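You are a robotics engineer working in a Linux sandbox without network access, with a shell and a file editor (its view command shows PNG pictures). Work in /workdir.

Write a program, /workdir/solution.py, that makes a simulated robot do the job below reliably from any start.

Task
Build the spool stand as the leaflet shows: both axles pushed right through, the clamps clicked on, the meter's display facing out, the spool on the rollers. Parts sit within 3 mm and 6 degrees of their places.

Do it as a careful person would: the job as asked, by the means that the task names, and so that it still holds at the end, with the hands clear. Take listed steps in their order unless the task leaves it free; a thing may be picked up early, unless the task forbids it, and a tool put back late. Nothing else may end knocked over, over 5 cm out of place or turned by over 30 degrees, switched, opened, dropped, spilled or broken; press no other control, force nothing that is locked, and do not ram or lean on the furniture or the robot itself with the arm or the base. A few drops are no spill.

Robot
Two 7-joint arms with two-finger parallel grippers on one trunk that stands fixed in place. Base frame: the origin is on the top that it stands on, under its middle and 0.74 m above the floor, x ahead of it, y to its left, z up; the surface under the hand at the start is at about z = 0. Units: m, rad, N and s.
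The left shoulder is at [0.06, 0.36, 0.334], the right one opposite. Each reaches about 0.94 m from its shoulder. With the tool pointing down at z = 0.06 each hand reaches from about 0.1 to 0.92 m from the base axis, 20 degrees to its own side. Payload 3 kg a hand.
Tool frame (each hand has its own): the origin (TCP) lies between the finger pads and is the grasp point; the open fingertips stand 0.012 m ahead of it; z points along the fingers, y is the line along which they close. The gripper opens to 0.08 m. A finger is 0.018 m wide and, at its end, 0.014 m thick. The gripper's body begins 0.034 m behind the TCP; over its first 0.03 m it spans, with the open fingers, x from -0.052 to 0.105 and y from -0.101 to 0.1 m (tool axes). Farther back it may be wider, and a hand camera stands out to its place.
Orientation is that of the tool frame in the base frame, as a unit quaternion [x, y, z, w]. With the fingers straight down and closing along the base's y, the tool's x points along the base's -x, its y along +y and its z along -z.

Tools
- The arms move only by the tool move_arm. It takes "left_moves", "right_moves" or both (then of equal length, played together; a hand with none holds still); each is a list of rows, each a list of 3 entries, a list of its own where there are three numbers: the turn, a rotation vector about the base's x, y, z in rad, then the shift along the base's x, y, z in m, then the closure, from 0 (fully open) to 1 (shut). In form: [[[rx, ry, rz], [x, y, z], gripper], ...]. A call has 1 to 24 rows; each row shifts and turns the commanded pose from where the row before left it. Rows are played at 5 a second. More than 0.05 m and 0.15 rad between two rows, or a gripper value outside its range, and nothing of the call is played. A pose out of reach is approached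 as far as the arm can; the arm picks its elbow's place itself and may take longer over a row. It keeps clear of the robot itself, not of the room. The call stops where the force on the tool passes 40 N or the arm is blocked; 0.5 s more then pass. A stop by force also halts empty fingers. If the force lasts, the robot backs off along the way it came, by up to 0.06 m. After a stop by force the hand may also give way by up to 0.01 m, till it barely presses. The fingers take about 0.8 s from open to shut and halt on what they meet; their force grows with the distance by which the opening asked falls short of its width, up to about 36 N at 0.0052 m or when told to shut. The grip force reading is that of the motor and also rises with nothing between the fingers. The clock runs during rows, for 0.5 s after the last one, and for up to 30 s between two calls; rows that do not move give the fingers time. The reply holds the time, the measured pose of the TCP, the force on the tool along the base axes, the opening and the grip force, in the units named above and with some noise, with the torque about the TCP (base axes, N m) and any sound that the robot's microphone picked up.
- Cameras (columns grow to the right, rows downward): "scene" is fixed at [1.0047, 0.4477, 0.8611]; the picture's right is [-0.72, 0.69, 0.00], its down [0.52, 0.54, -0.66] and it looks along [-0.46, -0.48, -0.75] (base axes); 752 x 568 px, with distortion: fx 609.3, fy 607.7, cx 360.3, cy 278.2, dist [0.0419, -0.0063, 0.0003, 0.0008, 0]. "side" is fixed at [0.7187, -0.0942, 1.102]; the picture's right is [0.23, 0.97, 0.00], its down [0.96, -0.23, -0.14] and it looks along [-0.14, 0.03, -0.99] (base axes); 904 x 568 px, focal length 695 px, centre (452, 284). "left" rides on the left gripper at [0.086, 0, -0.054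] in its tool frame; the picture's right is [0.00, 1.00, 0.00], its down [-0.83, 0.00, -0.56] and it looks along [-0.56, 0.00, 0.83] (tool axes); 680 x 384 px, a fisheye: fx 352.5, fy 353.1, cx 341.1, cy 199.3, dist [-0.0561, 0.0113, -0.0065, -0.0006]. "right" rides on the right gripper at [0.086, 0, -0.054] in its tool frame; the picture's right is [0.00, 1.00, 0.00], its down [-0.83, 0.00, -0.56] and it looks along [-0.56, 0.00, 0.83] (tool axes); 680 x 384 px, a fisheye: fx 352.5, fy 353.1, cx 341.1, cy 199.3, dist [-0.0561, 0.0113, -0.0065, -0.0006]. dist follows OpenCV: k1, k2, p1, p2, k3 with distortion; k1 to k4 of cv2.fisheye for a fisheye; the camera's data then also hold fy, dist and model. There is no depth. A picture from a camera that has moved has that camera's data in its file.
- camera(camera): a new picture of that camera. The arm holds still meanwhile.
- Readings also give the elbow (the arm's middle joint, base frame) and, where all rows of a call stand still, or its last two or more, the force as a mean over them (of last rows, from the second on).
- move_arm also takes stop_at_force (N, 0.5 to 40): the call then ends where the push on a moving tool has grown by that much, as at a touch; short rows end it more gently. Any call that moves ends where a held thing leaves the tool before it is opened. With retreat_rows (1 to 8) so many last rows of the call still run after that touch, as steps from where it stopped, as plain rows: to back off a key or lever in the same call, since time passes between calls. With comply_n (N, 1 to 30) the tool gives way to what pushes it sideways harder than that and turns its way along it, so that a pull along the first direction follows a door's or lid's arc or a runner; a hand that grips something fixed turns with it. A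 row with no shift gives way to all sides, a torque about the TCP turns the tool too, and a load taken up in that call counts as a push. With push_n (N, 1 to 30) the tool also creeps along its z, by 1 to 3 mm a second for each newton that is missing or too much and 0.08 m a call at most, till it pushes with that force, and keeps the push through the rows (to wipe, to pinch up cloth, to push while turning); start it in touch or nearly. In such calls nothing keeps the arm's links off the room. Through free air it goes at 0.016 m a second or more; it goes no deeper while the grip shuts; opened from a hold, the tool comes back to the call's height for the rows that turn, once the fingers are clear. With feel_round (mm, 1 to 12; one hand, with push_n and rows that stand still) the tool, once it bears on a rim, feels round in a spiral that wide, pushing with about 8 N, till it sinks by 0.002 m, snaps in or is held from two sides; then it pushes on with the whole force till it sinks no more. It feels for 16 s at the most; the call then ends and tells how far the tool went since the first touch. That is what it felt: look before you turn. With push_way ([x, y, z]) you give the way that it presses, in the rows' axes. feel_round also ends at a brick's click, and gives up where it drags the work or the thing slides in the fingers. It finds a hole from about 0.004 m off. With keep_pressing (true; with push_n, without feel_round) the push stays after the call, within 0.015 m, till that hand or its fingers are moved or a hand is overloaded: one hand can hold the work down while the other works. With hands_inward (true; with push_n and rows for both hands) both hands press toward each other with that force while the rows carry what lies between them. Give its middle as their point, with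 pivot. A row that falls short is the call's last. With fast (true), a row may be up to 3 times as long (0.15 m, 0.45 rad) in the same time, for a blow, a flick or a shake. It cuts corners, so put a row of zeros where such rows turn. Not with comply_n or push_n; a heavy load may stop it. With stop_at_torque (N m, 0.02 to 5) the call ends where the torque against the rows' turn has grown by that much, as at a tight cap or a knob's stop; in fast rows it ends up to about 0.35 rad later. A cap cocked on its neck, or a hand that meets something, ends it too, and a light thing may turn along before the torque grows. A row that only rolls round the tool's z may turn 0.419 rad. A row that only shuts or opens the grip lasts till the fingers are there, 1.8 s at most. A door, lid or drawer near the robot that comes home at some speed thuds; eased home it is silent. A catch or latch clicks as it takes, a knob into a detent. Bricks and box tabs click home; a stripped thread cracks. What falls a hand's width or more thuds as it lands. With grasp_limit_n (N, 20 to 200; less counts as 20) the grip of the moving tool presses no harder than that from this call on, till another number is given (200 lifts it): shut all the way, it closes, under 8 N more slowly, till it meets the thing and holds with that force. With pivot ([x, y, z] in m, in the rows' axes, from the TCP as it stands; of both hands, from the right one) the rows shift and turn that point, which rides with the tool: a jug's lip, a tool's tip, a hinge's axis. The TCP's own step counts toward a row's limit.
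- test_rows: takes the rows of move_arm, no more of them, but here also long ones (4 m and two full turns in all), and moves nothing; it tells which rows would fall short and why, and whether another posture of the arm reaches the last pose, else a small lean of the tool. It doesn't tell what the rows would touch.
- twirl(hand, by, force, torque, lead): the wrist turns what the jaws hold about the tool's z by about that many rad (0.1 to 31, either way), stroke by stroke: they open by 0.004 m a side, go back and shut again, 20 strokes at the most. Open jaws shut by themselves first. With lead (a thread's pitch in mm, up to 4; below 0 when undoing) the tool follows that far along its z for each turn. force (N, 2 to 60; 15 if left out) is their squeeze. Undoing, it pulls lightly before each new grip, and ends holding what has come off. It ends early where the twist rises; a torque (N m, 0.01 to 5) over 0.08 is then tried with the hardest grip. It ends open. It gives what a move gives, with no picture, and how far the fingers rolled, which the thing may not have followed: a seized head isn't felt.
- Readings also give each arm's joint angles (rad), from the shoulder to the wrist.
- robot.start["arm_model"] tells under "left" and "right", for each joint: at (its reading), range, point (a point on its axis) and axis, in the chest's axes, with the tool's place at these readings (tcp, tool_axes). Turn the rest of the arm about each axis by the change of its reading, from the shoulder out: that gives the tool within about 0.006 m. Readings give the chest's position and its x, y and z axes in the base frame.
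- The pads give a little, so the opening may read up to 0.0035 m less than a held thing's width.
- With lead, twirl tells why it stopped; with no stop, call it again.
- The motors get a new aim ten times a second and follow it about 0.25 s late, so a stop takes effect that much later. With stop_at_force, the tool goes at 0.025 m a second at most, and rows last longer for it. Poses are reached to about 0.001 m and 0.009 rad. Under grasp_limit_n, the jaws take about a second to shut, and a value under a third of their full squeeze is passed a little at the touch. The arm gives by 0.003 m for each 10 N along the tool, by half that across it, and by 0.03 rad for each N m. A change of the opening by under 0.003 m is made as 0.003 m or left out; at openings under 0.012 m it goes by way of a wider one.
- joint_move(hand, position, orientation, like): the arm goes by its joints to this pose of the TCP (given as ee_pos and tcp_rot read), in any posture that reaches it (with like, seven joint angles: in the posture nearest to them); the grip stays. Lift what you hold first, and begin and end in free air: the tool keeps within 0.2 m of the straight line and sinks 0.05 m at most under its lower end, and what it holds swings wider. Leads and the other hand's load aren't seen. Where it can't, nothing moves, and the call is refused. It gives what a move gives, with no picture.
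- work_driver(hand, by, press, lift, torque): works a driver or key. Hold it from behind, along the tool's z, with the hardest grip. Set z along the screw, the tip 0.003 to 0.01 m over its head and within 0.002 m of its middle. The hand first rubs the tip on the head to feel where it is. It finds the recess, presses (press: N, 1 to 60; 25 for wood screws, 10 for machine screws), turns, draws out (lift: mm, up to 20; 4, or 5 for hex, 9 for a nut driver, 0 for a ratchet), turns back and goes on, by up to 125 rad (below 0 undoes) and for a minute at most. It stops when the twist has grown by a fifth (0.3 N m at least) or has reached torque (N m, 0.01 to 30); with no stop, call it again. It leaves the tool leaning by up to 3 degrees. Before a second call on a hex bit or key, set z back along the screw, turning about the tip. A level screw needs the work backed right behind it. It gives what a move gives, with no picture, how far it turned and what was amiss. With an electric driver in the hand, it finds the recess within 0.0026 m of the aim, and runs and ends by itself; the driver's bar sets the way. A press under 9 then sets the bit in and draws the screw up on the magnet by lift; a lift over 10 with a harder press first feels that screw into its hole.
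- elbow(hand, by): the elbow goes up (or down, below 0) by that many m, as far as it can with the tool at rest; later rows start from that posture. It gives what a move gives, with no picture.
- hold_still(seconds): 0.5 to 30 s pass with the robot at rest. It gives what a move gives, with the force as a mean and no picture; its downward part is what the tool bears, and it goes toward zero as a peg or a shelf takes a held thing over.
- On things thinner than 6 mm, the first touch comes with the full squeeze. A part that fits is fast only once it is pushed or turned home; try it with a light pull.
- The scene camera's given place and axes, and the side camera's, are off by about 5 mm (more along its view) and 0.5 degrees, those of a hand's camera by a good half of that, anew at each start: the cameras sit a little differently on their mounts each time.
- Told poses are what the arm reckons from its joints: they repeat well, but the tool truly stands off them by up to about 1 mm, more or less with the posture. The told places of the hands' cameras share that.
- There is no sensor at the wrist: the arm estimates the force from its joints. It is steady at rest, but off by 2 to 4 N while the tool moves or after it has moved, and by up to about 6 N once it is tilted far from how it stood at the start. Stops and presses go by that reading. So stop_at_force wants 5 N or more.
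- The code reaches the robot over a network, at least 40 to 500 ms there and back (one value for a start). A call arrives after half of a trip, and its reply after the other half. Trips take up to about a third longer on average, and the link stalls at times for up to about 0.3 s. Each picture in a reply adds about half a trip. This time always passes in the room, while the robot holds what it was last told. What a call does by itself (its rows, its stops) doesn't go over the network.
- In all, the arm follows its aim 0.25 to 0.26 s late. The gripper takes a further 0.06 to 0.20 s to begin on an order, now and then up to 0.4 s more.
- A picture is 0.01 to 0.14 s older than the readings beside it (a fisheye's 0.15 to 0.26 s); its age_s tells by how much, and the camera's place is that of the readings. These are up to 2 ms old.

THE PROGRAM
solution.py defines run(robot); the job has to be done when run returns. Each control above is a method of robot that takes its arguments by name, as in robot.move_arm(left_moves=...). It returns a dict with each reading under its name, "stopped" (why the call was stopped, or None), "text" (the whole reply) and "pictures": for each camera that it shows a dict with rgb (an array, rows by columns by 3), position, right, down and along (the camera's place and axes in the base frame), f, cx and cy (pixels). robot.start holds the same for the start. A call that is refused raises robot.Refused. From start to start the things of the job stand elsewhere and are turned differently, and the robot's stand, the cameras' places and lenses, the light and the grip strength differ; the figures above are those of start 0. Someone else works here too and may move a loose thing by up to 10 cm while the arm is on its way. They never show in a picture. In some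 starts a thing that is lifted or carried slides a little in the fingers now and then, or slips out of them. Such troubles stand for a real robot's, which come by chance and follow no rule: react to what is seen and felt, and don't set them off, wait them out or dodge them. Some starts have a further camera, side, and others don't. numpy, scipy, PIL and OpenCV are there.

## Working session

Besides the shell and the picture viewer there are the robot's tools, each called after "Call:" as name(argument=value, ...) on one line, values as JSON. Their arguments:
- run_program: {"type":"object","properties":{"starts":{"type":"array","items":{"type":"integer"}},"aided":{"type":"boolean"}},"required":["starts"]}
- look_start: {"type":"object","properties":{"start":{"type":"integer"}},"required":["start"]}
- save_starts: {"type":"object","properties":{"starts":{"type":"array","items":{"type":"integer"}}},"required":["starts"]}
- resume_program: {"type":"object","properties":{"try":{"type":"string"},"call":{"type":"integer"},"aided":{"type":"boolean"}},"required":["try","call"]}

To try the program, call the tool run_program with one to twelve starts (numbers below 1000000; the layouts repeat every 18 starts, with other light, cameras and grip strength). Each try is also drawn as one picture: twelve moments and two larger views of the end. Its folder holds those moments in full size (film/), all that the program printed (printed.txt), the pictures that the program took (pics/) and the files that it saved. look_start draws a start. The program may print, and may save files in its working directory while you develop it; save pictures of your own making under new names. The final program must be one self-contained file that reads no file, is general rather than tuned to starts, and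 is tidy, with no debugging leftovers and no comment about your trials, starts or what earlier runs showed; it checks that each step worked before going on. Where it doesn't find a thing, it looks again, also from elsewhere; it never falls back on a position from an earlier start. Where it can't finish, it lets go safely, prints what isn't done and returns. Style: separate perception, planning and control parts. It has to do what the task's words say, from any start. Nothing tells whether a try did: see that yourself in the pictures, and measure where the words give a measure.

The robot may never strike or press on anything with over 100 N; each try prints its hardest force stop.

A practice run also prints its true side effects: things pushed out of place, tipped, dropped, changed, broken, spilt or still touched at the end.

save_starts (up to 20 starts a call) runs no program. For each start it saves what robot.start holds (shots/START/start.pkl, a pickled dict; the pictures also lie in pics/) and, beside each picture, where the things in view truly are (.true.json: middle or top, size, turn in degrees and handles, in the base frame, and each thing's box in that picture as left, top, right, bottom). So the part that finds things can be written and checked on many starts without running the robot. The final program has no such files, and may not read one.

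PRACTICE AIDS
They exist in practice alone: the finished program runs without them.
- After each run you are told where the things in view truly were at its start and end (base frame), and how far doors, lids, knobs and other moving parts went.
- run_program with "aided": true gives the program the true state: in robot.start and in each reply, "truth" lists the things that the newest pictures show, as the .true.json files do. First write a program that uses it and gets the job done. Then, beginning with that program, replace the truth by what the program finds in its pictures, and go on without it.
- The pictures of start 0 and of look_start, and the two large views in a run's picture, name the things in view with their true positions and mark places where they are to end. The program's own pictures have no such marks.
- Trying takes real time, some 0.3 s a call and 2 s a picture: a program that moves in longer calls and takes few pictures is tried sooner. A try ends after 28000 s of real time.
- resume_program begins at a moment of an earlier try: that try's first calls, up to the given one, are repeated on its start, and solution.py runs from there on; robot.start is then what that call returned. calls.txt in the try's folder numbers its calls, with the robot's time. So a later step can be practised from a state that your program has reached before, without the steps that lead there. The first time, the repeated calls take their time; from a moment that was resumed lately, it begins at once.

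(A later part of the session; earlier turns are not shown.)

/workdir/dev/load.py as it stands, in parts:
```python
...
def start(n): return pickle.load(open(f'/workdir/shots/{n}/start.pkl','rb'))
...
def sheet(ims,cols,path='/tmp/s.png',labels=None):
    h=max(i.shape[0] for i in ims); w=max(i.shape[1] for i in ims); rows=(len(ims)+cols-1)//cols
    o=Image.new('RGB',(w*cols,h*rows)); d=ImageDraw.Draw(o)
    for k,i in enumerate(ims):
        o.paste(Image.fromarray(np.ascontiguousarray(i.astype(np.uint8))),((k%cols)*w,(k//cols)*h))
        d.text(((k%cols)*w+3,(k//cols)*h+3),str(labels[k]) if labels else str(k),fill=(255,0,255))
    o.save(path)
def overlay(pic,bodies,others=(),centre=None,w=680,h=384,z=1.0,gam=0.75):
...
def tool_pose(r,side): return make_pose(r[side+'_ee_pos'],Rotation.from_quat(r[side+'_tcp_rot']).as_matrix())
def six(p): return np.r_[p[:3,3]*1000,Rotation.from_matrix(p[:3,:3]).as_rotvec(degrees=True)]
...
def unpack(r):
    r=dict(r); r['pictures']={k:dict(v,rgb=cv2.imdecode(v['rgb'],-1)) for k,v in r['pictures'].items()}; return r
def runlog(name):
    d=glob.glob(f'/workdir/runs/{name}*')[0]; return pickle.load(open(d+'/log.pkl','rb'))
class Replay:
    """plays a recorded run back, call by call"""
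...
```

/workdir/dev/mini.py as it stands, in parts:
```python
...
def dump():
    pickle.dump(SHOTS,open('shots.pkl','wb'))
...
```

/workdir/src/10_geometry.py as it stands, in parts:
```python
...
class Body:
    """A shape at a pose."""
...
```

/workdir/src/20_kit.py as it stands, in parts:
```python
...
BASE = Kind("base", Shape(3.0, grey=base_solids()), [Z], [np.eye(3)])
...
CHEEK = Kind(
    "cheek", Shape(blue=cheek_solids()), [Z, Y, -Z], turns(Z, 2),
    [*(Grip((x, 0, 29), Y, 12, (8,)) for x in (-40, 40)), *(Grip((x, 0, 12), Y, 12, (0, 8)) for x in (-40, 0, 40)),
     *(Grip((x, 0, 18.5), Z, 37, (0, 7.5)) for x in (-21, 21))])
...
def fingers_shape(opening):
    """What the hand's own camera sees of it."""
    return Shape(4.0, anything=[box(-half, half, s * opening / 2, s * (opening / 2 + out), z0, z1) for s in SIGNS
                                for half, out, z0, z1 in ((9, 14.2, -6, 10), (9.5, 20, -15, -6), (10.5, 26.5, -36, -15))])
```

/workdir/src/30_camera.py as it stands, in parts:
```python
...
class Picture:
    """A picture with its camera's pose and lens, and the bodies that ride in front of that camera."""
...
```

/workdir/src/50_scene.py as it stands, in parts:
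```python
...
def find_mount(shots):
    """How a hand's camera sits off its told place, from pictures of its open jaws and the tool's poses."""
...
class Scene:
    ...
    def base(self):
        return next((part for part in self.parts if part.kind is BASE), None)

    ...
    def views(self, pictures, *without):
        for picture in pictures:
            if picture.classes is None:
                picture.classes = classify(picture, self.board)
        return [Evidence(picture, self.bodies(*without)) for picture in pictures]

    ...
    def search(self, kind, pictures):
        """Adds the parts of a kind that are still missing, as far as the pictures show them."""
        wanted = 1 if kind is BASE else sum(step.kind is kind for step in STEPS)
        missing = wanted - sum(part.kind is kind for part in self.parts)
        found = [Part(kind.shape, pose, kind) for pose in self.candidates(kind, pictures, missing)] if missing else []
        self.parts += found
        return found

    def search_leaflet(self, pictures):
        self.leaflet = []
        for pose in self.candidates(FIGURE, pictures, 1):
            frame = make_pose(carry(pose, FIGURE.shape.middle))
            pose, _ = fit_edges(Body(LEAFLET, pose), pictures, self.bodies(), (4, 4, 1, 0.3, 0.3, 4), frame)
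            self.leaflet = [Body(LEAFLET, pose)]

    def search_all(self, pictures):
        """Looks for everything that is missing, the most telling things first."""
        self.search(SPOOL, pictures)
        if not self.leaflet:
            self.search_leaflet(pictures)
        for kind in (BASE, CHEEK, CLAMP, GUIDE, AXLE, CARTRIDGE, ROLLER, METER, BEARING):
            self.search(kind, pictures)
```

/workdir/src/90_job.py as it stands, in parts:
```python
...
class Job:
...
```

```bash
cd /workdir && cat src/50_scene* src/60_kin* src/70_plan*
```

```text
# ---------------------------------------------------------------------------------------------
# Perception: what is where
# ---------------------------------------------------------------------------------------------

def find_mount(shots):
    """How a hand's camera sits off its told place, from pictures of its open jaws and the tool's poses."""
    pictures = [Picture(data) for data, _ in shots]
    for picture, (_, tool) in zip(pictures, shots):
        picture.pose = invert(tool) @ picture.pose
    pads, _ = fit_edges(Body(PADS, np.eye(4)), pictures, [Body(BETWEEN_PADS, np.eye(4))], (2.5, 2.5, 2.5, .1, .1, .1))
    return invert(pictures[0].pose) @ invert(pads) @ pictures[0].pose


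@dataclass(eq=False)
class Part(Body):
    kind: Kind
    step: Step = None
    held: bool = False


def levelled(kind, pose, within):
    """The pose set level if it is close to a way of lying on level ground, else None."""
    ups = [pose[:3, :3] @ alike @ unit(rest) for alike in kind.alike for rest in kind.rests]
    tilt = swing(highest((up[2], up) for up in ups), Z)
    return moved(pose, rotation=tilt, about=carry(pose, kind.shape.middle)) if np.linalg.norm(tilt) < within else None


def nearest_alike(kind, pose, wanted):
    """Of the poses in which a part looks and fits as in a given one, the one turned least from `wanted`."""
    return highest((np.trace(wanted[:3, :3].T @ pose[:3, :3] @ alike), pose @ make_pose(rotation=alike))
                   for alike in kind.alike)


class Scene:
    """The bench and the parts on it, as the pictures have shown them."""

    def __init__(self, pictures):
        self.board = find_board(pictures)
        self.fixtures = [Body(LABEL, self.board), Body(WALL, self.board), Body(TRUNK, np.eye(4))]
        self.leaflet = []
        self.parts = []

    @property
    def base(self):
        return next((part for part in self.parts if part.kind is BASE), None)

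    @property
    def seated(self):
        return [part for part in self.parts if part.step]

    def loose(self, kind):
        return [part for part in self.parts if part.kind is kind and not part.step]

    def bodies(self, *without):
        return [body for body in (*self.fixtures, *self.leaflet, *self.parts) if body not in without]

    def obstacles(self, *without):
        """What a hand has to keep clear of."""
        held = [part for part in self.parts if part.held]
        return [Body(BOARD, self.board), *self.bodies(*without, *held)]

    def ground(self, point):
        return BOARD_TOP * (np.abs(carry(invert(self.board), point)) < BOARD.high)[:2].all()

    def views(self, pictures, *without):
        for picture in pictures:
            if picture.classes is None:
                picture.classes = classify(picture, self.board)
        return [Evidence(picture, self.bodies(*without)) for picture in pictures]

    def quality(self, body, found, views):
        """How sure it is that a body is there, from its colours and the share of its edges found; sure over 0."""
        colours = agreement(body, views)
        return min(colours - 0.15, found - 0.4) + (colours + found - 1) / 4

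    def candidates(self, kind, pictures, count):
        """Up to `count` poses at which the pictures show things of a kind that are not known yet."""
        views, scored = self.views(pictures), []
        for place in likely_places(kind, views, self.board, count + 3):
            near = [view for view in views if view.picture.shows(place[None], view.known)[0]]
            near = sorted(near, key=lambda view: np.linalg.norm(view.picture.eye - place))[:3]
            for pose in match_at(kind, place, self.ground(place), near) if near else ():
                pose, found = self.fit(kind, pose, [view.picture for view in near], self.bodies(), (3, 3, 3, 4, 4, 4))
                scored.append((self.quality(Body(kind.shape, pose), found, near), Body(kind.shape, pose)))
        chosen = []
        for quality, body in sorted(scored, key=lambda pair: -pair[0]):
            if quality > 0 and len(chosen) < count and body.gap(chosen, MM) > -MM:
                chosen.append(body)
        return [body.pose for body in chosen]

    @staticmethod
    def fit(kind, pose, pictures, others, spread):
        pose, found = fit_edges(Body(kind.shape, pose), pictures, others, spread)
        level = levelled(kind, pose, 6 * DEG)
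        if level is not None:
            level, found_level = fit_edges(Body(kind.shape, level), pictures, others, (1, 1, 1, 0.1, 0.1, 1))
            if found_level > found - 0.08:
                return level, found_level
        return pose, found

    def search(self, kind, pictures):
        """Adds the parts of a kind that are still missing, as far as the pictures show them."""
        wanted = 1 if kind is BASE else sum(step.kind is kind for step in STEPS)
        missing = wanted - sum(part.kind is kind for part in self.parts)
        found = [Part(kind.shape, pose, kind) for pose in self.candidates(kind, pictures, missing)] if missing else []
        self.parts += found
        return found

    def search_leaflet(self, pictures):
        self.leaflet = []
        for pose in self.candidates(FIGURE, pictures, 1):
            frame = make_pose(carry(pose, FIGURE.shape.middle))
            pose, _ = fit_edges(Body(LEAFLET, pose), pictures, self.bodies(), (4, 4, 1, 0.3, 0.3, 4), frame)
            self.leaflet = [Body(LEAFLET, pose)]

    def search_all(self, pictures):
        """Looks for everything that is missing, the most telling things first."""
        self.search(SPOOL, pictures)
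        if not self.leaflet:
            self.search_leaflet(pictures)
        for kind in (BASE, CHEEK, CLAMP, GUIDE, AXLE, CARTRIDGE, ROLLER, METER, BEARING):
            self.search(kind, pictures)


# ---------------------------------------------------------------------------------------------
# Planning: the arm's postures
# ---------------------------------------------------------------------------------------------

class Chain:
    """An arm's kinematics, for many postures at once."""
    ELBOW_SWINGS = (0.0, -0.45, 0.45, -0.9, 0.9)

    def __init__(self, model, chest):
        self.rest = np.array(model["at"])
        self.low, self.high = np.array(model["range"]).T
        self.points, self.axes = carry(chest, model["point"]), np.array(model["axis"]) @ chest[:3, :3].T
        self.tool = chest @ make_pose(model["tcp"], Rotation.from_matrix(model["tool_axes"]).as_matrix().T)

    def forward(self, postures):
        """The joints' points and axes, and the tool's poses."""
        poses, points, axes = np.tile(np.eye(4), (len(postures), 1, 1)), [], []
        for point, axis, change in zip(self.points, self.axes, (postures - self.rest).T):
            points.append(poses[:, :3, :3] @ point + poses[:, :3, 3])
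            axes.append(poses[:, :3, :3] @ axis)
            link = np.tile(np.eye(4), (len(postures), 1, 1))
            link[:, :3, :3] = turn(np.outer(change, unit(axis)))
            link[:, :3, 3] = point - link[:, :3, :3] @ point
            poses = poses @ link
        return np.stack(points, 1), np.stack(axes, 1), poses @ self.tool

    def solve(self, goals, third):
        """Postures that reach poses with the third joint held, and whether they do."""
        postures = np.tile([0, 0.3, 0, 2.0, 0, 1.0, 0], (len(goals), 1))
        postures[:, 2] = third
        wanted, have = (poses[:, :3, 3] - self.points[0] for poses in (goals, self.forward(postures)[2]))
        postures[:, 0] = np.arctan2(np.cross(have, wanted) @ self.axes[0], (have * wanted)[:, :2].sum(1))
        free = [0, 1, 3, 4, 5]
        for _ in range(16):
            points, axes, poses = self.forward(postures)
            tip, along = poses[:, None, :3, 3], poses[:, None, :3, 2]
            miss = np.hstack([goals[:, :3, 3] - tip[:, 0], 0.3 * (goals[:, :3, 2] - along[:, 0])])
            slopes = np.dstack([np.cross(axes, tip - points), 0.3 * np.cross(axes, along)])[:, free]
            step = np.linalg.solve(slopes @ slopes.transpose(0, 2, 1) + 1e-3 * np.eye(5), slopes @ miss[..., None])
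            postures[:, free] += step[..., 0] / np.maximum(1, 2 * np.abs(step).max(1))
            postures = np.clip(postures, self.low, self.high)
        have, wanted = poses[:, :3, 0], goals[:, :3, 0]
        roll = np.arctan2((np.cross(have, wanted) * axes[:, 6]).sum(1), (have * wanted).sum(1))
        middle = (self.low[6] + self.high[6]) / 2
        postures[:, 6] = middle + (roll - middle + np.pi) % (2 * np.pi) - np.pi
        return postures, np.linalg.norm(miss, axis=1) < 2 * MM

    def postures(self, goals, obstacles):
        """The easiest posture for each pose, and its strain; that is infinite where there is none."""
        count = len(self.ELBOW_SWINGS)
        postures, reached = self.solve(np.repeat(goals, count, 0), np.tile(self.ELBOW_SWINGS, len(goals)))
        room = np.minimum(postures - self.low, self.high - postures)
        strain = (2 * np.exp(-room / 0.15).sum(1) + 4 * np.exp(-room[:, 6] / 0.3) + postures[:, 2] ** 2
                  + 0.15 * postures[:, 4] ** 2 + 3 * np.exp(-(postures[:, 3] - 0.5) / 0.2))
        points = self.forward(postures)[0]
        links = np.stack([points[:, 3] + share * (points[:, 4] - points[:, 3]) for share in (0, 0.35, 0.7, 1)]
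                         + [points[:, 6]], 1).reshape(-1, 3)
        gaps = np.min([links[:, 2], *(body.shape.distance(carry(invert(body.pose), links)) for body in obstacles)], 0)
        gaps = gaps.reshape(len(postures), -1).min(1)
        strain += 3 * np.exp(-(gaps - 0.08) / 0.025)
        strain = np.where(reached & (room.min(1) > 0.08) & (gaps > 0.08), strain, np.inf).reshape(-1, count)
        return postures.reshape(-1, count, 7)[np.arange(len(goals)), strain.argmin(1)], strain.min(1)


# ---------------------------------------------------------------------------------------------
# Planning: routes, viewpoints and grasps
# ---------------------------------------------------------------------------------------------

def tilt(pose):
    """The angle between the fingers and straight down."""
    return float(np.arccos(np.clip(-pose[2, 2], -1, 1)))


def backed(pose, by):
    """The tool's pose drawn back along its fingers."""
    return moved(pose, -by * pose[:3, 2])


def clearance(bodies, obstacles, limit):
    """How far some bodies keep from the bench's top and from the obstacles, up to a limit."""
    for body in bodies:
        limit = body.gap(obstacles, min(limit, body.corners[:, 2].min()))
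    return limit


def plan_route(arm, goal, posture, obstacles):
    """Poses that take the tool to a goal on a straight line seen from above, and as low as is safe."""
    count = 2 + int(max(distance(arm.aim, goal) / 0.025, np.abs(posture - arm.joints).max() / 0.12))
    shares = np.linspace(0, 1, count)[:, None]
    poses = arm.chain.forward(arm.joints + shares * (posture - arm.joints))[2]
    poses[:, :3, 3] = arm.aim[:3, 3] + shares * (goal - arm.aim)[:3, 3]
    poses[0], poses[-1] = arm.aim, goal
    rises = np.zeros(count)
    for k, pose in enumerate(poses):
        while True:
            bodies = arm.bodies(moved(pose, rises[k] * Z))
            if min(body.corners[:, 2].min() for body in bodies) > 0.028 and clearance(bodies, obstacles, 0.02) > 0.011:
                break
            rises[k] += 0.008
            if pose[2, 3] + rises[k] > 0.5:
                raise Trouble("there is no free way for the hand")
    heights = poses[:, 2, 3] + rises
    heights = np.max([np.r_[heights[0], heights[:-1]], heights, np.r_[heights[1:], heights[-1]]], axis=0)
    if rises.any():
        poses[:, 2, 3] = np.minimum(np.maximum.accumulate(heights), np.maximum.accumulate(heights[::-1])[::-1])
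    return [*poses, goal]


def view_pose(target, far, rotation):
    """The tool's pose with which its camera looks at a point from so far away."""
    return make_pose(target - rotation @ (CAMERA + far * SIGHT), rotation)


def plan_view(arms, target, far, obstacles, unlike=(), facing=None, lowest=0.0):
    """An arm and a pose to look at a point: unlike some earlier pictures, and from a given side."""
    rotations = [yaw @ turn(lean * DEG * Y) @ DOWN for yaw in turns(Z, 12) for lean in (-15, 5, 25, 45)]
    poses = np.array([view_pose(target, far, rotation) for rotation in rotations])
    sights = poses[:, :3, :3] @ SIGHT
    costs = sum((8 * np.maximum(sights @ unit(target - picture.eye) - 0.7, 0) for picture in unlike), 3 * (1 + sights[:, 2]))
    if facing is not None:
        costs = costs + 6 * (1 + sights @ facing)
    options = []
    for arm in arms:
        postures, strains = arm.chain.postures(poses, obstacles)
        efforts = costs + strains + 0.15 * np.abs(postures - arm.joints).sum(1) + 0.1 * (1 + poses[:, 0, 0])
        options += [(effort, arm, pose) for effort, pose in zip(efforts, poses) if np.isfinite(effort) and pose[2, 3] > lowest]
    for _, arm, pose in sorted(options, key=lambda option: option[0]):
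        eye = carry(pose, CAMERA)
        hidden = any(body.entries(eye, (target + 0.03 * unit(eye - target))[None]).min() < 1 for body in obstacles)
        if not hidden and clearance(arm.bodies(pose), obstacles, 0.03) > 0.02:
            return arm, pose
    raise Trouble("there is no place to look from")
```

```bash
cd /workdir && cat src/80_control* src/90_job*
```

```text
# ---------------------------------------------------------------------------------------------
# Control
# ---------------------------------------------------------------------------------------------

class Arm:
    """One arm with its gripper and camera, and the part that it holds."""

    def __init__(self, robot, side):
        start = robot.start
        self.robot, self.side, self.reply = robot, side, start
        chest = make_pose(start["chest position"], Rotation.from_matrix(start["chest axes"]).as_matrix().T)
        self.chain = Chain(start["arm_model"][side], chest)
        self.aim, self.opening, self.mount = self.pose, WIDEST, np.eye(4)
        self.load, self.load_in_tool = None, None

    def read(self, name):
        return np.array(self.reply[f"{self.side}_{name}"])

    @property
    def pose(self):
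        return make_pose(self.read("ee_pos"), Rotation.from_quat(self.read("tcp_rot")).as_matrix())

    @property
    def joints(self):
        return self.read("joint angles")

    @property
    def width(self):
        return float(self.read("grip_width")) / MM

    def bodies(self, pose):
        """The hand and its load with the tool at a pose."""
        hand = Body(hand_shape(round(self.width)), pose)
        return [hand, Body(self.load.shape, pose @ self.load_in_tool)] if self.load else [hand]

    def photograph(self):
        return self.robot.camera(camera=self.side)["pictures"][self.side]

    def look(self):
        return Picture(self.photograph(), self.mount, [Body(fingers_shape(round(self.width)), self.pose)])

    def play(self, poses, step=0.045, wait=0, touch=None):
        """Moves the tool through poses. With `touch` (N) it stops at a touch, and tells whether it got through."""
        rows, closure = [], 1 - self.opening / WIDEST
        for start, end in zip([self.aim, *poses], poses):
            rotation, shift = turn_between(start, end), (end - start)[:3, 3]
            count = int(np.ceil(max(np.linalg.norm(shift) / step, np.linalg.norm(rotation) / 0.14) - 1e-6))
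            rows += [[(rotation / count).tolist(), (shift / count).tolist(), closure] for _ in range(count)]
        rows += [[[0, 0, 0], [0, 0, 0], closure]] * wait
        for first in range(0, len(rows), 24):
            options = {"stop_at_force": touch} if touch else {}
            self.reply = self.robot.move_arm(**{f"{self.side}_moves": rows[first:first + 24]}, **options)
            if self.reply["stopped"]:
                break
        self.aim = poses[-1] if len(poses) else self.aim
        stopped, fell_short = self.reply["stopped"], distance(self.aim, self.pose) > 0.015
        if stopped or fell_short:
            self.aim = self.pose
        if self.load:
            self.load.pose = self.pose @ self.load_in_tool
        if stopped and not (touch and "as much as was asked" in stopped):
            raise Trouble(f"the {self.side} arm was stopped: {stopped}")
        if fell_short and not stopped:
            raise Trouble(f"the {self.side} arm fell short")
        return not stopped


# ---------------------------------------------------------------------------------------------
# The job
# ---------------------------------------------------------------------------------------------

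class Job:
    def __init__(self, robot):
        self.robot = robot
        self.arms = [Arm(robot, side) for side in ("left", "right")]
        self.busy = self.arms[0]
        self.scene = Scene([Picture(data) for data in robot.start["pictures"].values()])

    def go(self, arm, goal, wait=2):
        """Takes a hand to a pose over whatever is in the way."""
        obstacles = self.scene.obstacles()
        postures, strains = arm.chain.postures(goal[None], obstacles)
        if not np.isfinite(strains[0]):
            raise Trouble(f"the {arm.side} arm can't reach there")
        arm.play(plan_route(arm, goal, postures[0], obstacles), wait=wait)

    def take_turn(self, arm):
        """Clears the other hand away to its own side."""
        for other in self.arms:
            if other is not arm and other is self.busy:
                self.park(other)
        self.busy = arm

    def park(self, arm):
        self.go(arm, make_pose((0.48, 0.40 if arm.side == "left" else -0.40, 0.33), DOWN), wait=0)

    def survey(self):
        """Looks the bench over from above with both hands, and finds out how their cameras sit."""
        shots = {arm: [(self.robot.start["pictures"][arm.side], arm.pose)] for arm in self.arms}
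        for x, y in SURVEY:
            own, other = self.arms[::1 if y > 0 else -1]
            target = carry(self.scene.board, (x, y, 0))
            try:
                arm, pose = plan_view([own], target, 0.41, self.scene.obstacles(), lowest=0.28)
            except Trouble:
                arm, pose = plan_view([other], target, 0.41, self.scene.obstacles(), lowest=0.28)
            self.take_turn(arm)
            self.go(arm, pose)
            shots[arm].append((arm.photograph(), arm.pose))
        pictures = []
        for arm in self.arms:
            arm.mount = find_mount(shots[arm])
            pictures += [Picture(data, arm.mount, [Body(fingers_shape(WIDEST), tool)]) for data, tool in shots[arm][1:]]
        return pictures


SURVEY = [(-0.09, 0.05), (0.08, 0.17), (-0.09, 0.29), (0.08, 0.41), (0.08, -0.41), (-0.09, -0.29), (0.08, -0.17),
          (-0.09, -0.05)]


def run(robot):
    job = Job(robot)
    job.survey()
    robot.camera(camera="scene")
```

```bash
cd /workdir && sed -i "s#d=glob.glob(f'/workdir/runs/{name}\*')\[0\]; return pickle.load(open(d+'/log.pkl','rb'))#d=(glob.glob(f'/workdir/runs/{name}')+glob.glob(f'/workdir/runs/{name}_*'))[0]; return pickle.load(open(d+'/log.pkl','rb'))#" dev/load.py && cat >> dev/load.py <<'EOF'
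def log_truth(log,upto=None):
    T={}
    for c in log[:upto]:
        t=c[2].get('truth') or []
        if isinstance(t,dict): t=[x for v in t.values() for x in (v['things'] if isinstance(v,dict) else v)]
        for x in t: T[(x['name'],tuple(np.round(x.get('centre',x.get('top')),3)))]=x
    return list(T.values())
EOF
cat > /tmp/t.py <<'EOF'
import sys; sys.path.insert(0,'/workdir/dev')
from load import *
log,_=runlog('015_start0')
t=log[0][2]['truth']; print(type(t), len(t)); print(t[:2] if isinstance(t,list) else list(t)[:5])
for x in log_truth(log): print(x['name'],x.get('centre'),{k:v for k,v in x.items() if k not in('name','centre','box')})
EOF
python /tmp/t.py | cut -c1-220
```

```text
<class 'list'> 16
[{'name': 'side cheek', 'centre': [0.55, -0.405, 0.027], 'size': [0.012, 0.12, 0.037], 'yaw': 90.0, 'tilt': 0, 'foot_top_z': [0.008, 0.045]}, {'name': 'side cheek', 'centre': [0.55, -0.343, 0.027], 'size': [0.012, 0.12, 
side cheek [0.55, -0.405, 0.027] {'size': [0.012, 0.12, 0.037], 'yaw': 90.0, 'tilt': 0, 'foot_top_z': [0.008, 0.045]}
side cheek [0.55, -0.343, 0.027] {'size': [0.012, 0.12, 0.037], 'yaw': 90.0, 'tilt': 0, 'foot_top_z': [0.008, 0.045]}
red bearing [0.589, -0.265, 0.019] {'size': [0.022, 0.022, 0.007], 'yaw': 0.0, 'tilt': 90, 'foot_top_z': [0.007, 0.031]}
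red bearing [0.589, -0.205, 0.019] {'size': [0.022, 0.022, 0.007], 'yaw': 0.0, 'tilt': 90, 'foot_top_z': [0.007, 0.031]}
red bearing [0.519, -0.265, 0.019] {'size': [0.022, 0.022, 0.007], 'yaw': 0.0, 'tilt': 90, 'foot_top_z': [0.007, 0.031]}
red bearing [0.519, -0.205, 0.019] {'size': [0.022, 0.022, 0.007], 'yaw': 0.0, 'tilt': 90, 'foot_top_z': [0.007, 0.031]}
flanged roller [0.429, -0.235, 0.026] {'size': [0.032, 0.032, 0.058], 'yaw': 0.0, 'tilt': 90, 'foot_top_z': [0.008, 0.044]}
knobbed axle [0.594, 0.222, 0.021] {'size': [0.018, 0.018, 0.109], 'yaw': 0.0, 'tilt': 90, 'foot_top_z': [0.011, 0.031]}
flanged roller [0.359, -0.235, 0.026] {'size': [0.032, 0.032, 0.058], 'yaw': 0.0, 'tilt': 90, 'foot_top_z': [0.008, 0.044]}
knobbed axle [0.534, 0.222, 0.021] {'size': [0.018, 0.018, 0.109], 'yaw': 0.0, 'tilt': 90, 'foot_top_z': [0.011, 0.031]}
desiccant cartridge [0.57, -0.135, 0.022] {'size': [0.036, 0.028, 0.028], 'yaw': 90.0, 'tilt': 0, 'foot_top_z': [0.008, 0.036]}
humidity meter [0.553, 0.408, 0.024] {'size': [0.048, 0.014, 0.032], 'yaw': 125.0, 'tilt': 0, 'foot_top_z': [0.008, 0.04]}
filament guide [0.42, -0.135, 0.048] {'size': [0.024, 0.012, 0.08], 'yaw': 90.0, 'tilt': 0, 'foot_top_z': [0.008, 0.088]}
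sample spool [0.41, 0.32, 0.08] {'size': [0.14, 0.14, 0.044], 'yaw': -142.0, 'tilt': 90, 'foot_top_z': [0.01, 0.15]}
bearing clamp [0.395, -0.405, 0.022] {'size': [0.012, 0.12, 0.028], 'yaw': 90.0, 'tilt': 0, 'foot_top_z': [0.008, 0.036]}
bearing clamp [0.395, -0.343, 0.022] {'size': [0.012, 0.12, 0.028], 'yaw': 90.0, 'tilt': 0, 'foot_top_z': [0.008, 0.036]}
```

```bash
cd /workdir && cat >> dev/load.py <<'EOF'
NAMES={'side cheek':'cheek','red bearing':'bearing','flanged roller':'roller','knobbed axle':'axle','desiccant cartridge':'cartridge','humidity meter':'meter','filament guide':'guide','sample spool':'spool','bearing clamp':'clamp'}
def kind_of(t):
    for k in ('cheek','bearing','roller','axle','cartridge','meter','guide','spool','clamp'):
        if NAMES.get(t['name'])==k: return k
    return 'base' if 'base' in t['name'] else None
def compare(scene,T,verbose=False):
    out=[]; used=set()
    for t in T:
        k=kind_of(t)
        if not k: continue
        c=np.array(t.get('centre',t.get('top')))
        ps=[p for p in scene.parts if p.kind.name==k]
        if not ps: out.append(f'MISSING {k}'); continue
        p=min(ps,key=lambda p:np.linalg.norm(p.middle-c)); e=(p.middle-c)*1000
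        if np.linalg.norm(e)>12: out.append(f'MISSING {k}@{c}'); continue
        used.add(p)
        if verbose or np.linalg.norm(e)>3: out.append(f'{k} {np.round(e,1)}')
    for p in scene.parts:
        if p not in used and p.kind is not BASE: out.append(f'EXTRA {p.kind.name}@{np.round(p.middle,3)}')
    return out
EOF
cat > dev/t_search.py <<'EOF'
import sys; sys.path.insert(0,'/workdir/dev')
from load import *
for n in sys.argv[1:]:
    R=Replay(f'015_start{n}'); job=Job(R); t0=time.time()
    job.go=lambda *a,**k: None
    shots={a:[(R.start['pictures'][a.side],a.pose)] for a in job.arms}
    last={}
    for m,k,r in R.log[1:]:
        if m=='move_arm': last=r
        elif k['camera'] in('left','right'):
            a=job.arms[k['camera']=='right']; shots[a].append((unpack(r)['pictures'][a.side],tool_pose(last,a.side)))
    pics=[]
    for a in job.arms:
        a.mount=find_mount(shots[a]); pics+=[Picture(d,a.mount,[Body(fingers_shape(80),t)]) for d,t in shots[a][1:]]
    t1=time.time(); job.scene.search_all(pics); s=job.scene
    print(n,'t %.1f %.1f'%(t1-t0,time.time()-t1),'mounts',[six(a.mount)[:3] for a in job.arms],'base',six(s.base.pose) if s.base else None,'leaf',[six(l.pose) for l in s.leaflet])
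    print('   ',compare(s,log_truth(R.log),len(sys.argv)==2))
    pickle.dump([(p.kind.name,p.pose) for p in s.parts],open(f'/tmp/parts{n}.pkl','wb'))
    sheet([overlay(p,s.parts+s.leaflet,w=680,h=384) for p in pics],2,f'/tmp/s{n}.png')
EOF
python dev/t_search.py 0
```

```text
0 t 0.4 88.4 mounts [array([ 0.31, -0.88,  3.67]), array([-0.52,  0.04, -1.24])] base [501.78 -11.84   6.65  -0.01  -0.02  -0.14] leaf []
    ['cheek [-0.5 -2.5  3. ]', 'MISSING cheek@[ 0.55 -0.34  0.03]', 'MISSING bearing@[ 0.59 -0.27  0.02]', 'MISSING bearing@[ 0.59 -0.2   0.02]', 'MISSING bearing@[ 0.52 -0.27  0.02]', 'MISSING bearing@[ 0.52 -0.2   0.02]', 'MISSING roller@[ 0.43 -0.23  0.03]', 'MISSING axle@[0.59 0.22 0.02]', 'roller [ 0.1 -2.8 -1.3]', 'MISSING axle@[0.53 0.22 0.02]', 'MISSING cartridge@[ 0.57 -0.14  0.02]', 'meter [ 2.  -1.4  0.7]', 'guide [ 0.8 -1.6  0.7]', 'MISSING spool@[0.41 0.32 0.08]', 'clamp [-0.3 -1.6  2.9]', 'clamp [-0.2 -1.8  2.5]', 'EXTRA spool@[0.23 0.03 0.02]', 'EXTRA cheek@[ 0.55 -0.41  0.03]', 'EXTRA axle@[ 0.2  -0.13  0.01]', 'EXTRA axle@[ 0.21 -0.19  0.01]', 'EXTRA cartridge@[ 0.28 -0.09  0.01]', 'EXTRA roller@[ 0.36 -0.24  0.03]', 'EXTRA bearing@[0.22 0.16 0.01]', 'EXTRA bearing@[0.2  0.17 0.01]', 'EXTRA bearing@[0.59 0.26 0.01]', 'EXTRA bearing@[0.53 0.26 0.01]']
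```

View /tmp/s0.png

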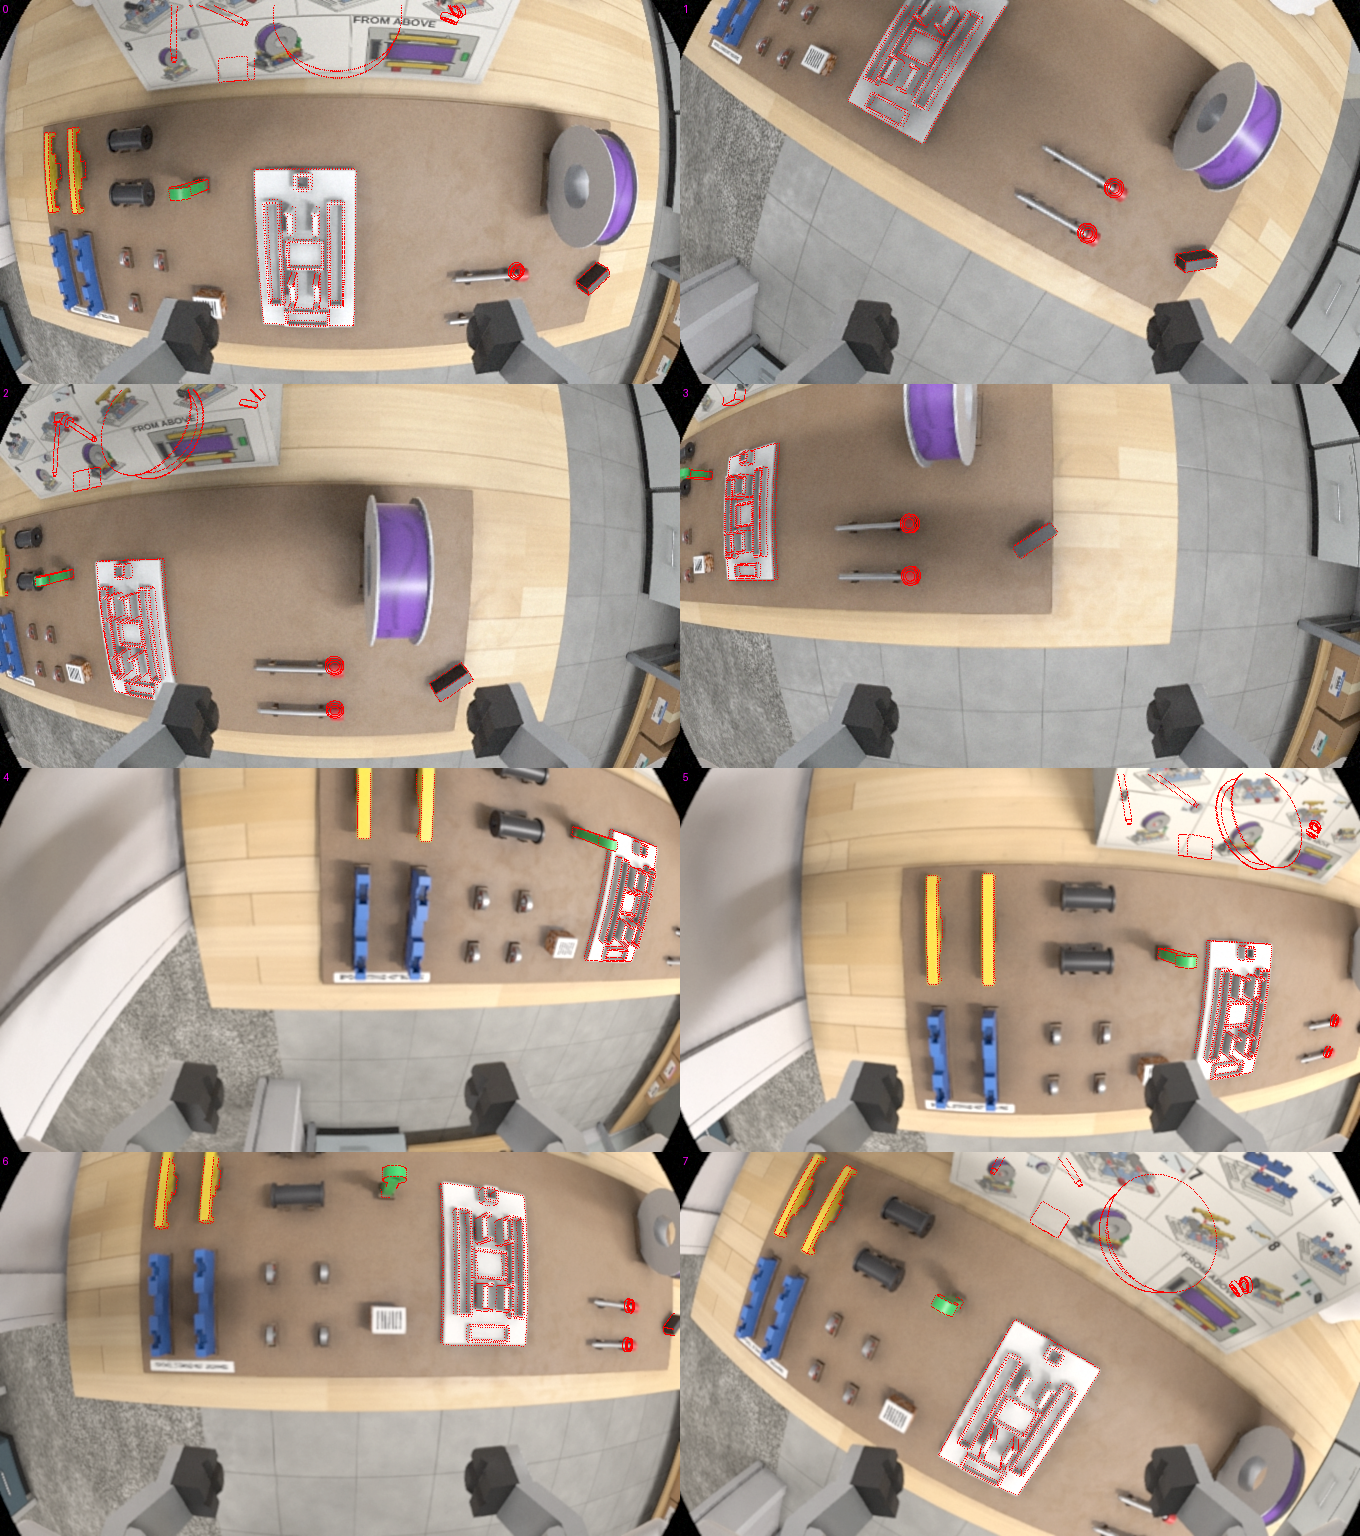

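```bash
cd /workdir && cat >> dev/load.py <<'EOF'
def survey_pics(name):
    R=Replay(name); job=Job(R)
    shots={a:[(R.start['pictures'][a.side],a.pose)] for a in job.arms}; last={}
    for m,k,r in R.log[1:]:
        if m=='move_arm': last=r
        elif k.get('camera') in('left','right'):
            a=job.arms[k['camera']=='right']; shots[a].append((unpack(r)['pictures'][a.side],tool_pose(last,a.side)))
            if sum(map(len,shots.values()))==10: break
    pics=[]
    for a in job.arms:
        a.mount=find_mount(shots[a]); pics+=[Picture(d,a.mount,[Body(fingers_shape(80),t)]) for d,t in shots[a][1:]]
    return R,job,pics,shots
PALETTE=np.uint8([(150,110,80),(240,220,170),(90,50,20),(0,0,0),(210,210,210),(80,80,80),(40,80,220),(150,50,200),(230,20,20),(255,140,0),(30,200,60),(255,240,0),(150,255,200)])
EOF
cat > /tmp/t.py <<'EOF'
import sys; sys.path.insert(0,'/workdir/dev')
from load import *
import cProfile,pstats
R,job,pics,_=survey_pics('015_start0'); s=job.scene
s.views(pics)
sheet([PALETTE[p.classes] for p in pics[::2]]+[PALETTE[p.classes] for p in pics[5::2]],2)
pr=cProfile.Profile(); pr.enable()
s.search_leaflet(pics); print(s.leaflet); s.search(BASE,pics); s.search(CHEEK,pics)
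pr.disable(); pstats.Stats(pr).sort_stats('cumtime').print_stats(16)
EOF
python /tmp/t.py | cut -c1-150 | tail -26
```

```text
[]
         2218331 function calls (2203161 primitive calls) in 21.224 seconds

   Ordered by: cumulative time
   List reduced from 254 to 16 due to restriction <16>

   ncalls  tottime  percall  cumtime  percall filename:lineno(function)
        3    0.002    0.001   21.226    7.075 /workdir/src/50_scene.py:78(candidates)
        2    0.000    0.000   17.604    8.802 /workdir/src/50_scene.py:103(search)
       39    0.002    0.000   13.621    0.349 /workdir/src/50_scene.py:93(fit)
       74    1.888    0.026   13.609    0.184 /workdir/src/30_camera.py:94(fit_edges)
   102088    8.338    0.000    8.338    0.000 {method 'reduce' of 'numpy.ufunc' objects}
3297/1623    0.064    0.000    7.764    0.005 {built-in method builtins.sum}
    14729    2.106    0.000    7.545    0.001 /workdir/src/10_geometry.py:183(entries)
     1791    0.526    0.000    6.962    0.004 /workdir/src/40_search.py:101(support)
       52    0.002    0.000    6.887    0.132 /workdir/src/40_search.py:163(match_at)
      558    0.004    0.000    6.719    0.012 /workdir/src/40_search.py:158(best_shift)
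     2232    0.027    0.000    6.659    0.003 /workdir/src/40_search.py:159(<genexpr>)
      888    0.130    0.000    6.256    0.007 /workdir/src/30_camera.py:79(visible_edges)
    13841    0.045    0.000    4.819    0.000 /workdir/src/10_geometry.py:216(entries)
     2783    0.161    0.000    3.749    0.001 /workdir/src/30_camera.py:46(shows)
        1    0.000    0.000    3.622    3.622 /workdir/src/50_scene.py:111(search_leaflet)
      888    0.053    0.000    3.489    0.004 /workdir/src/10_geometry.py:160(edges)
```

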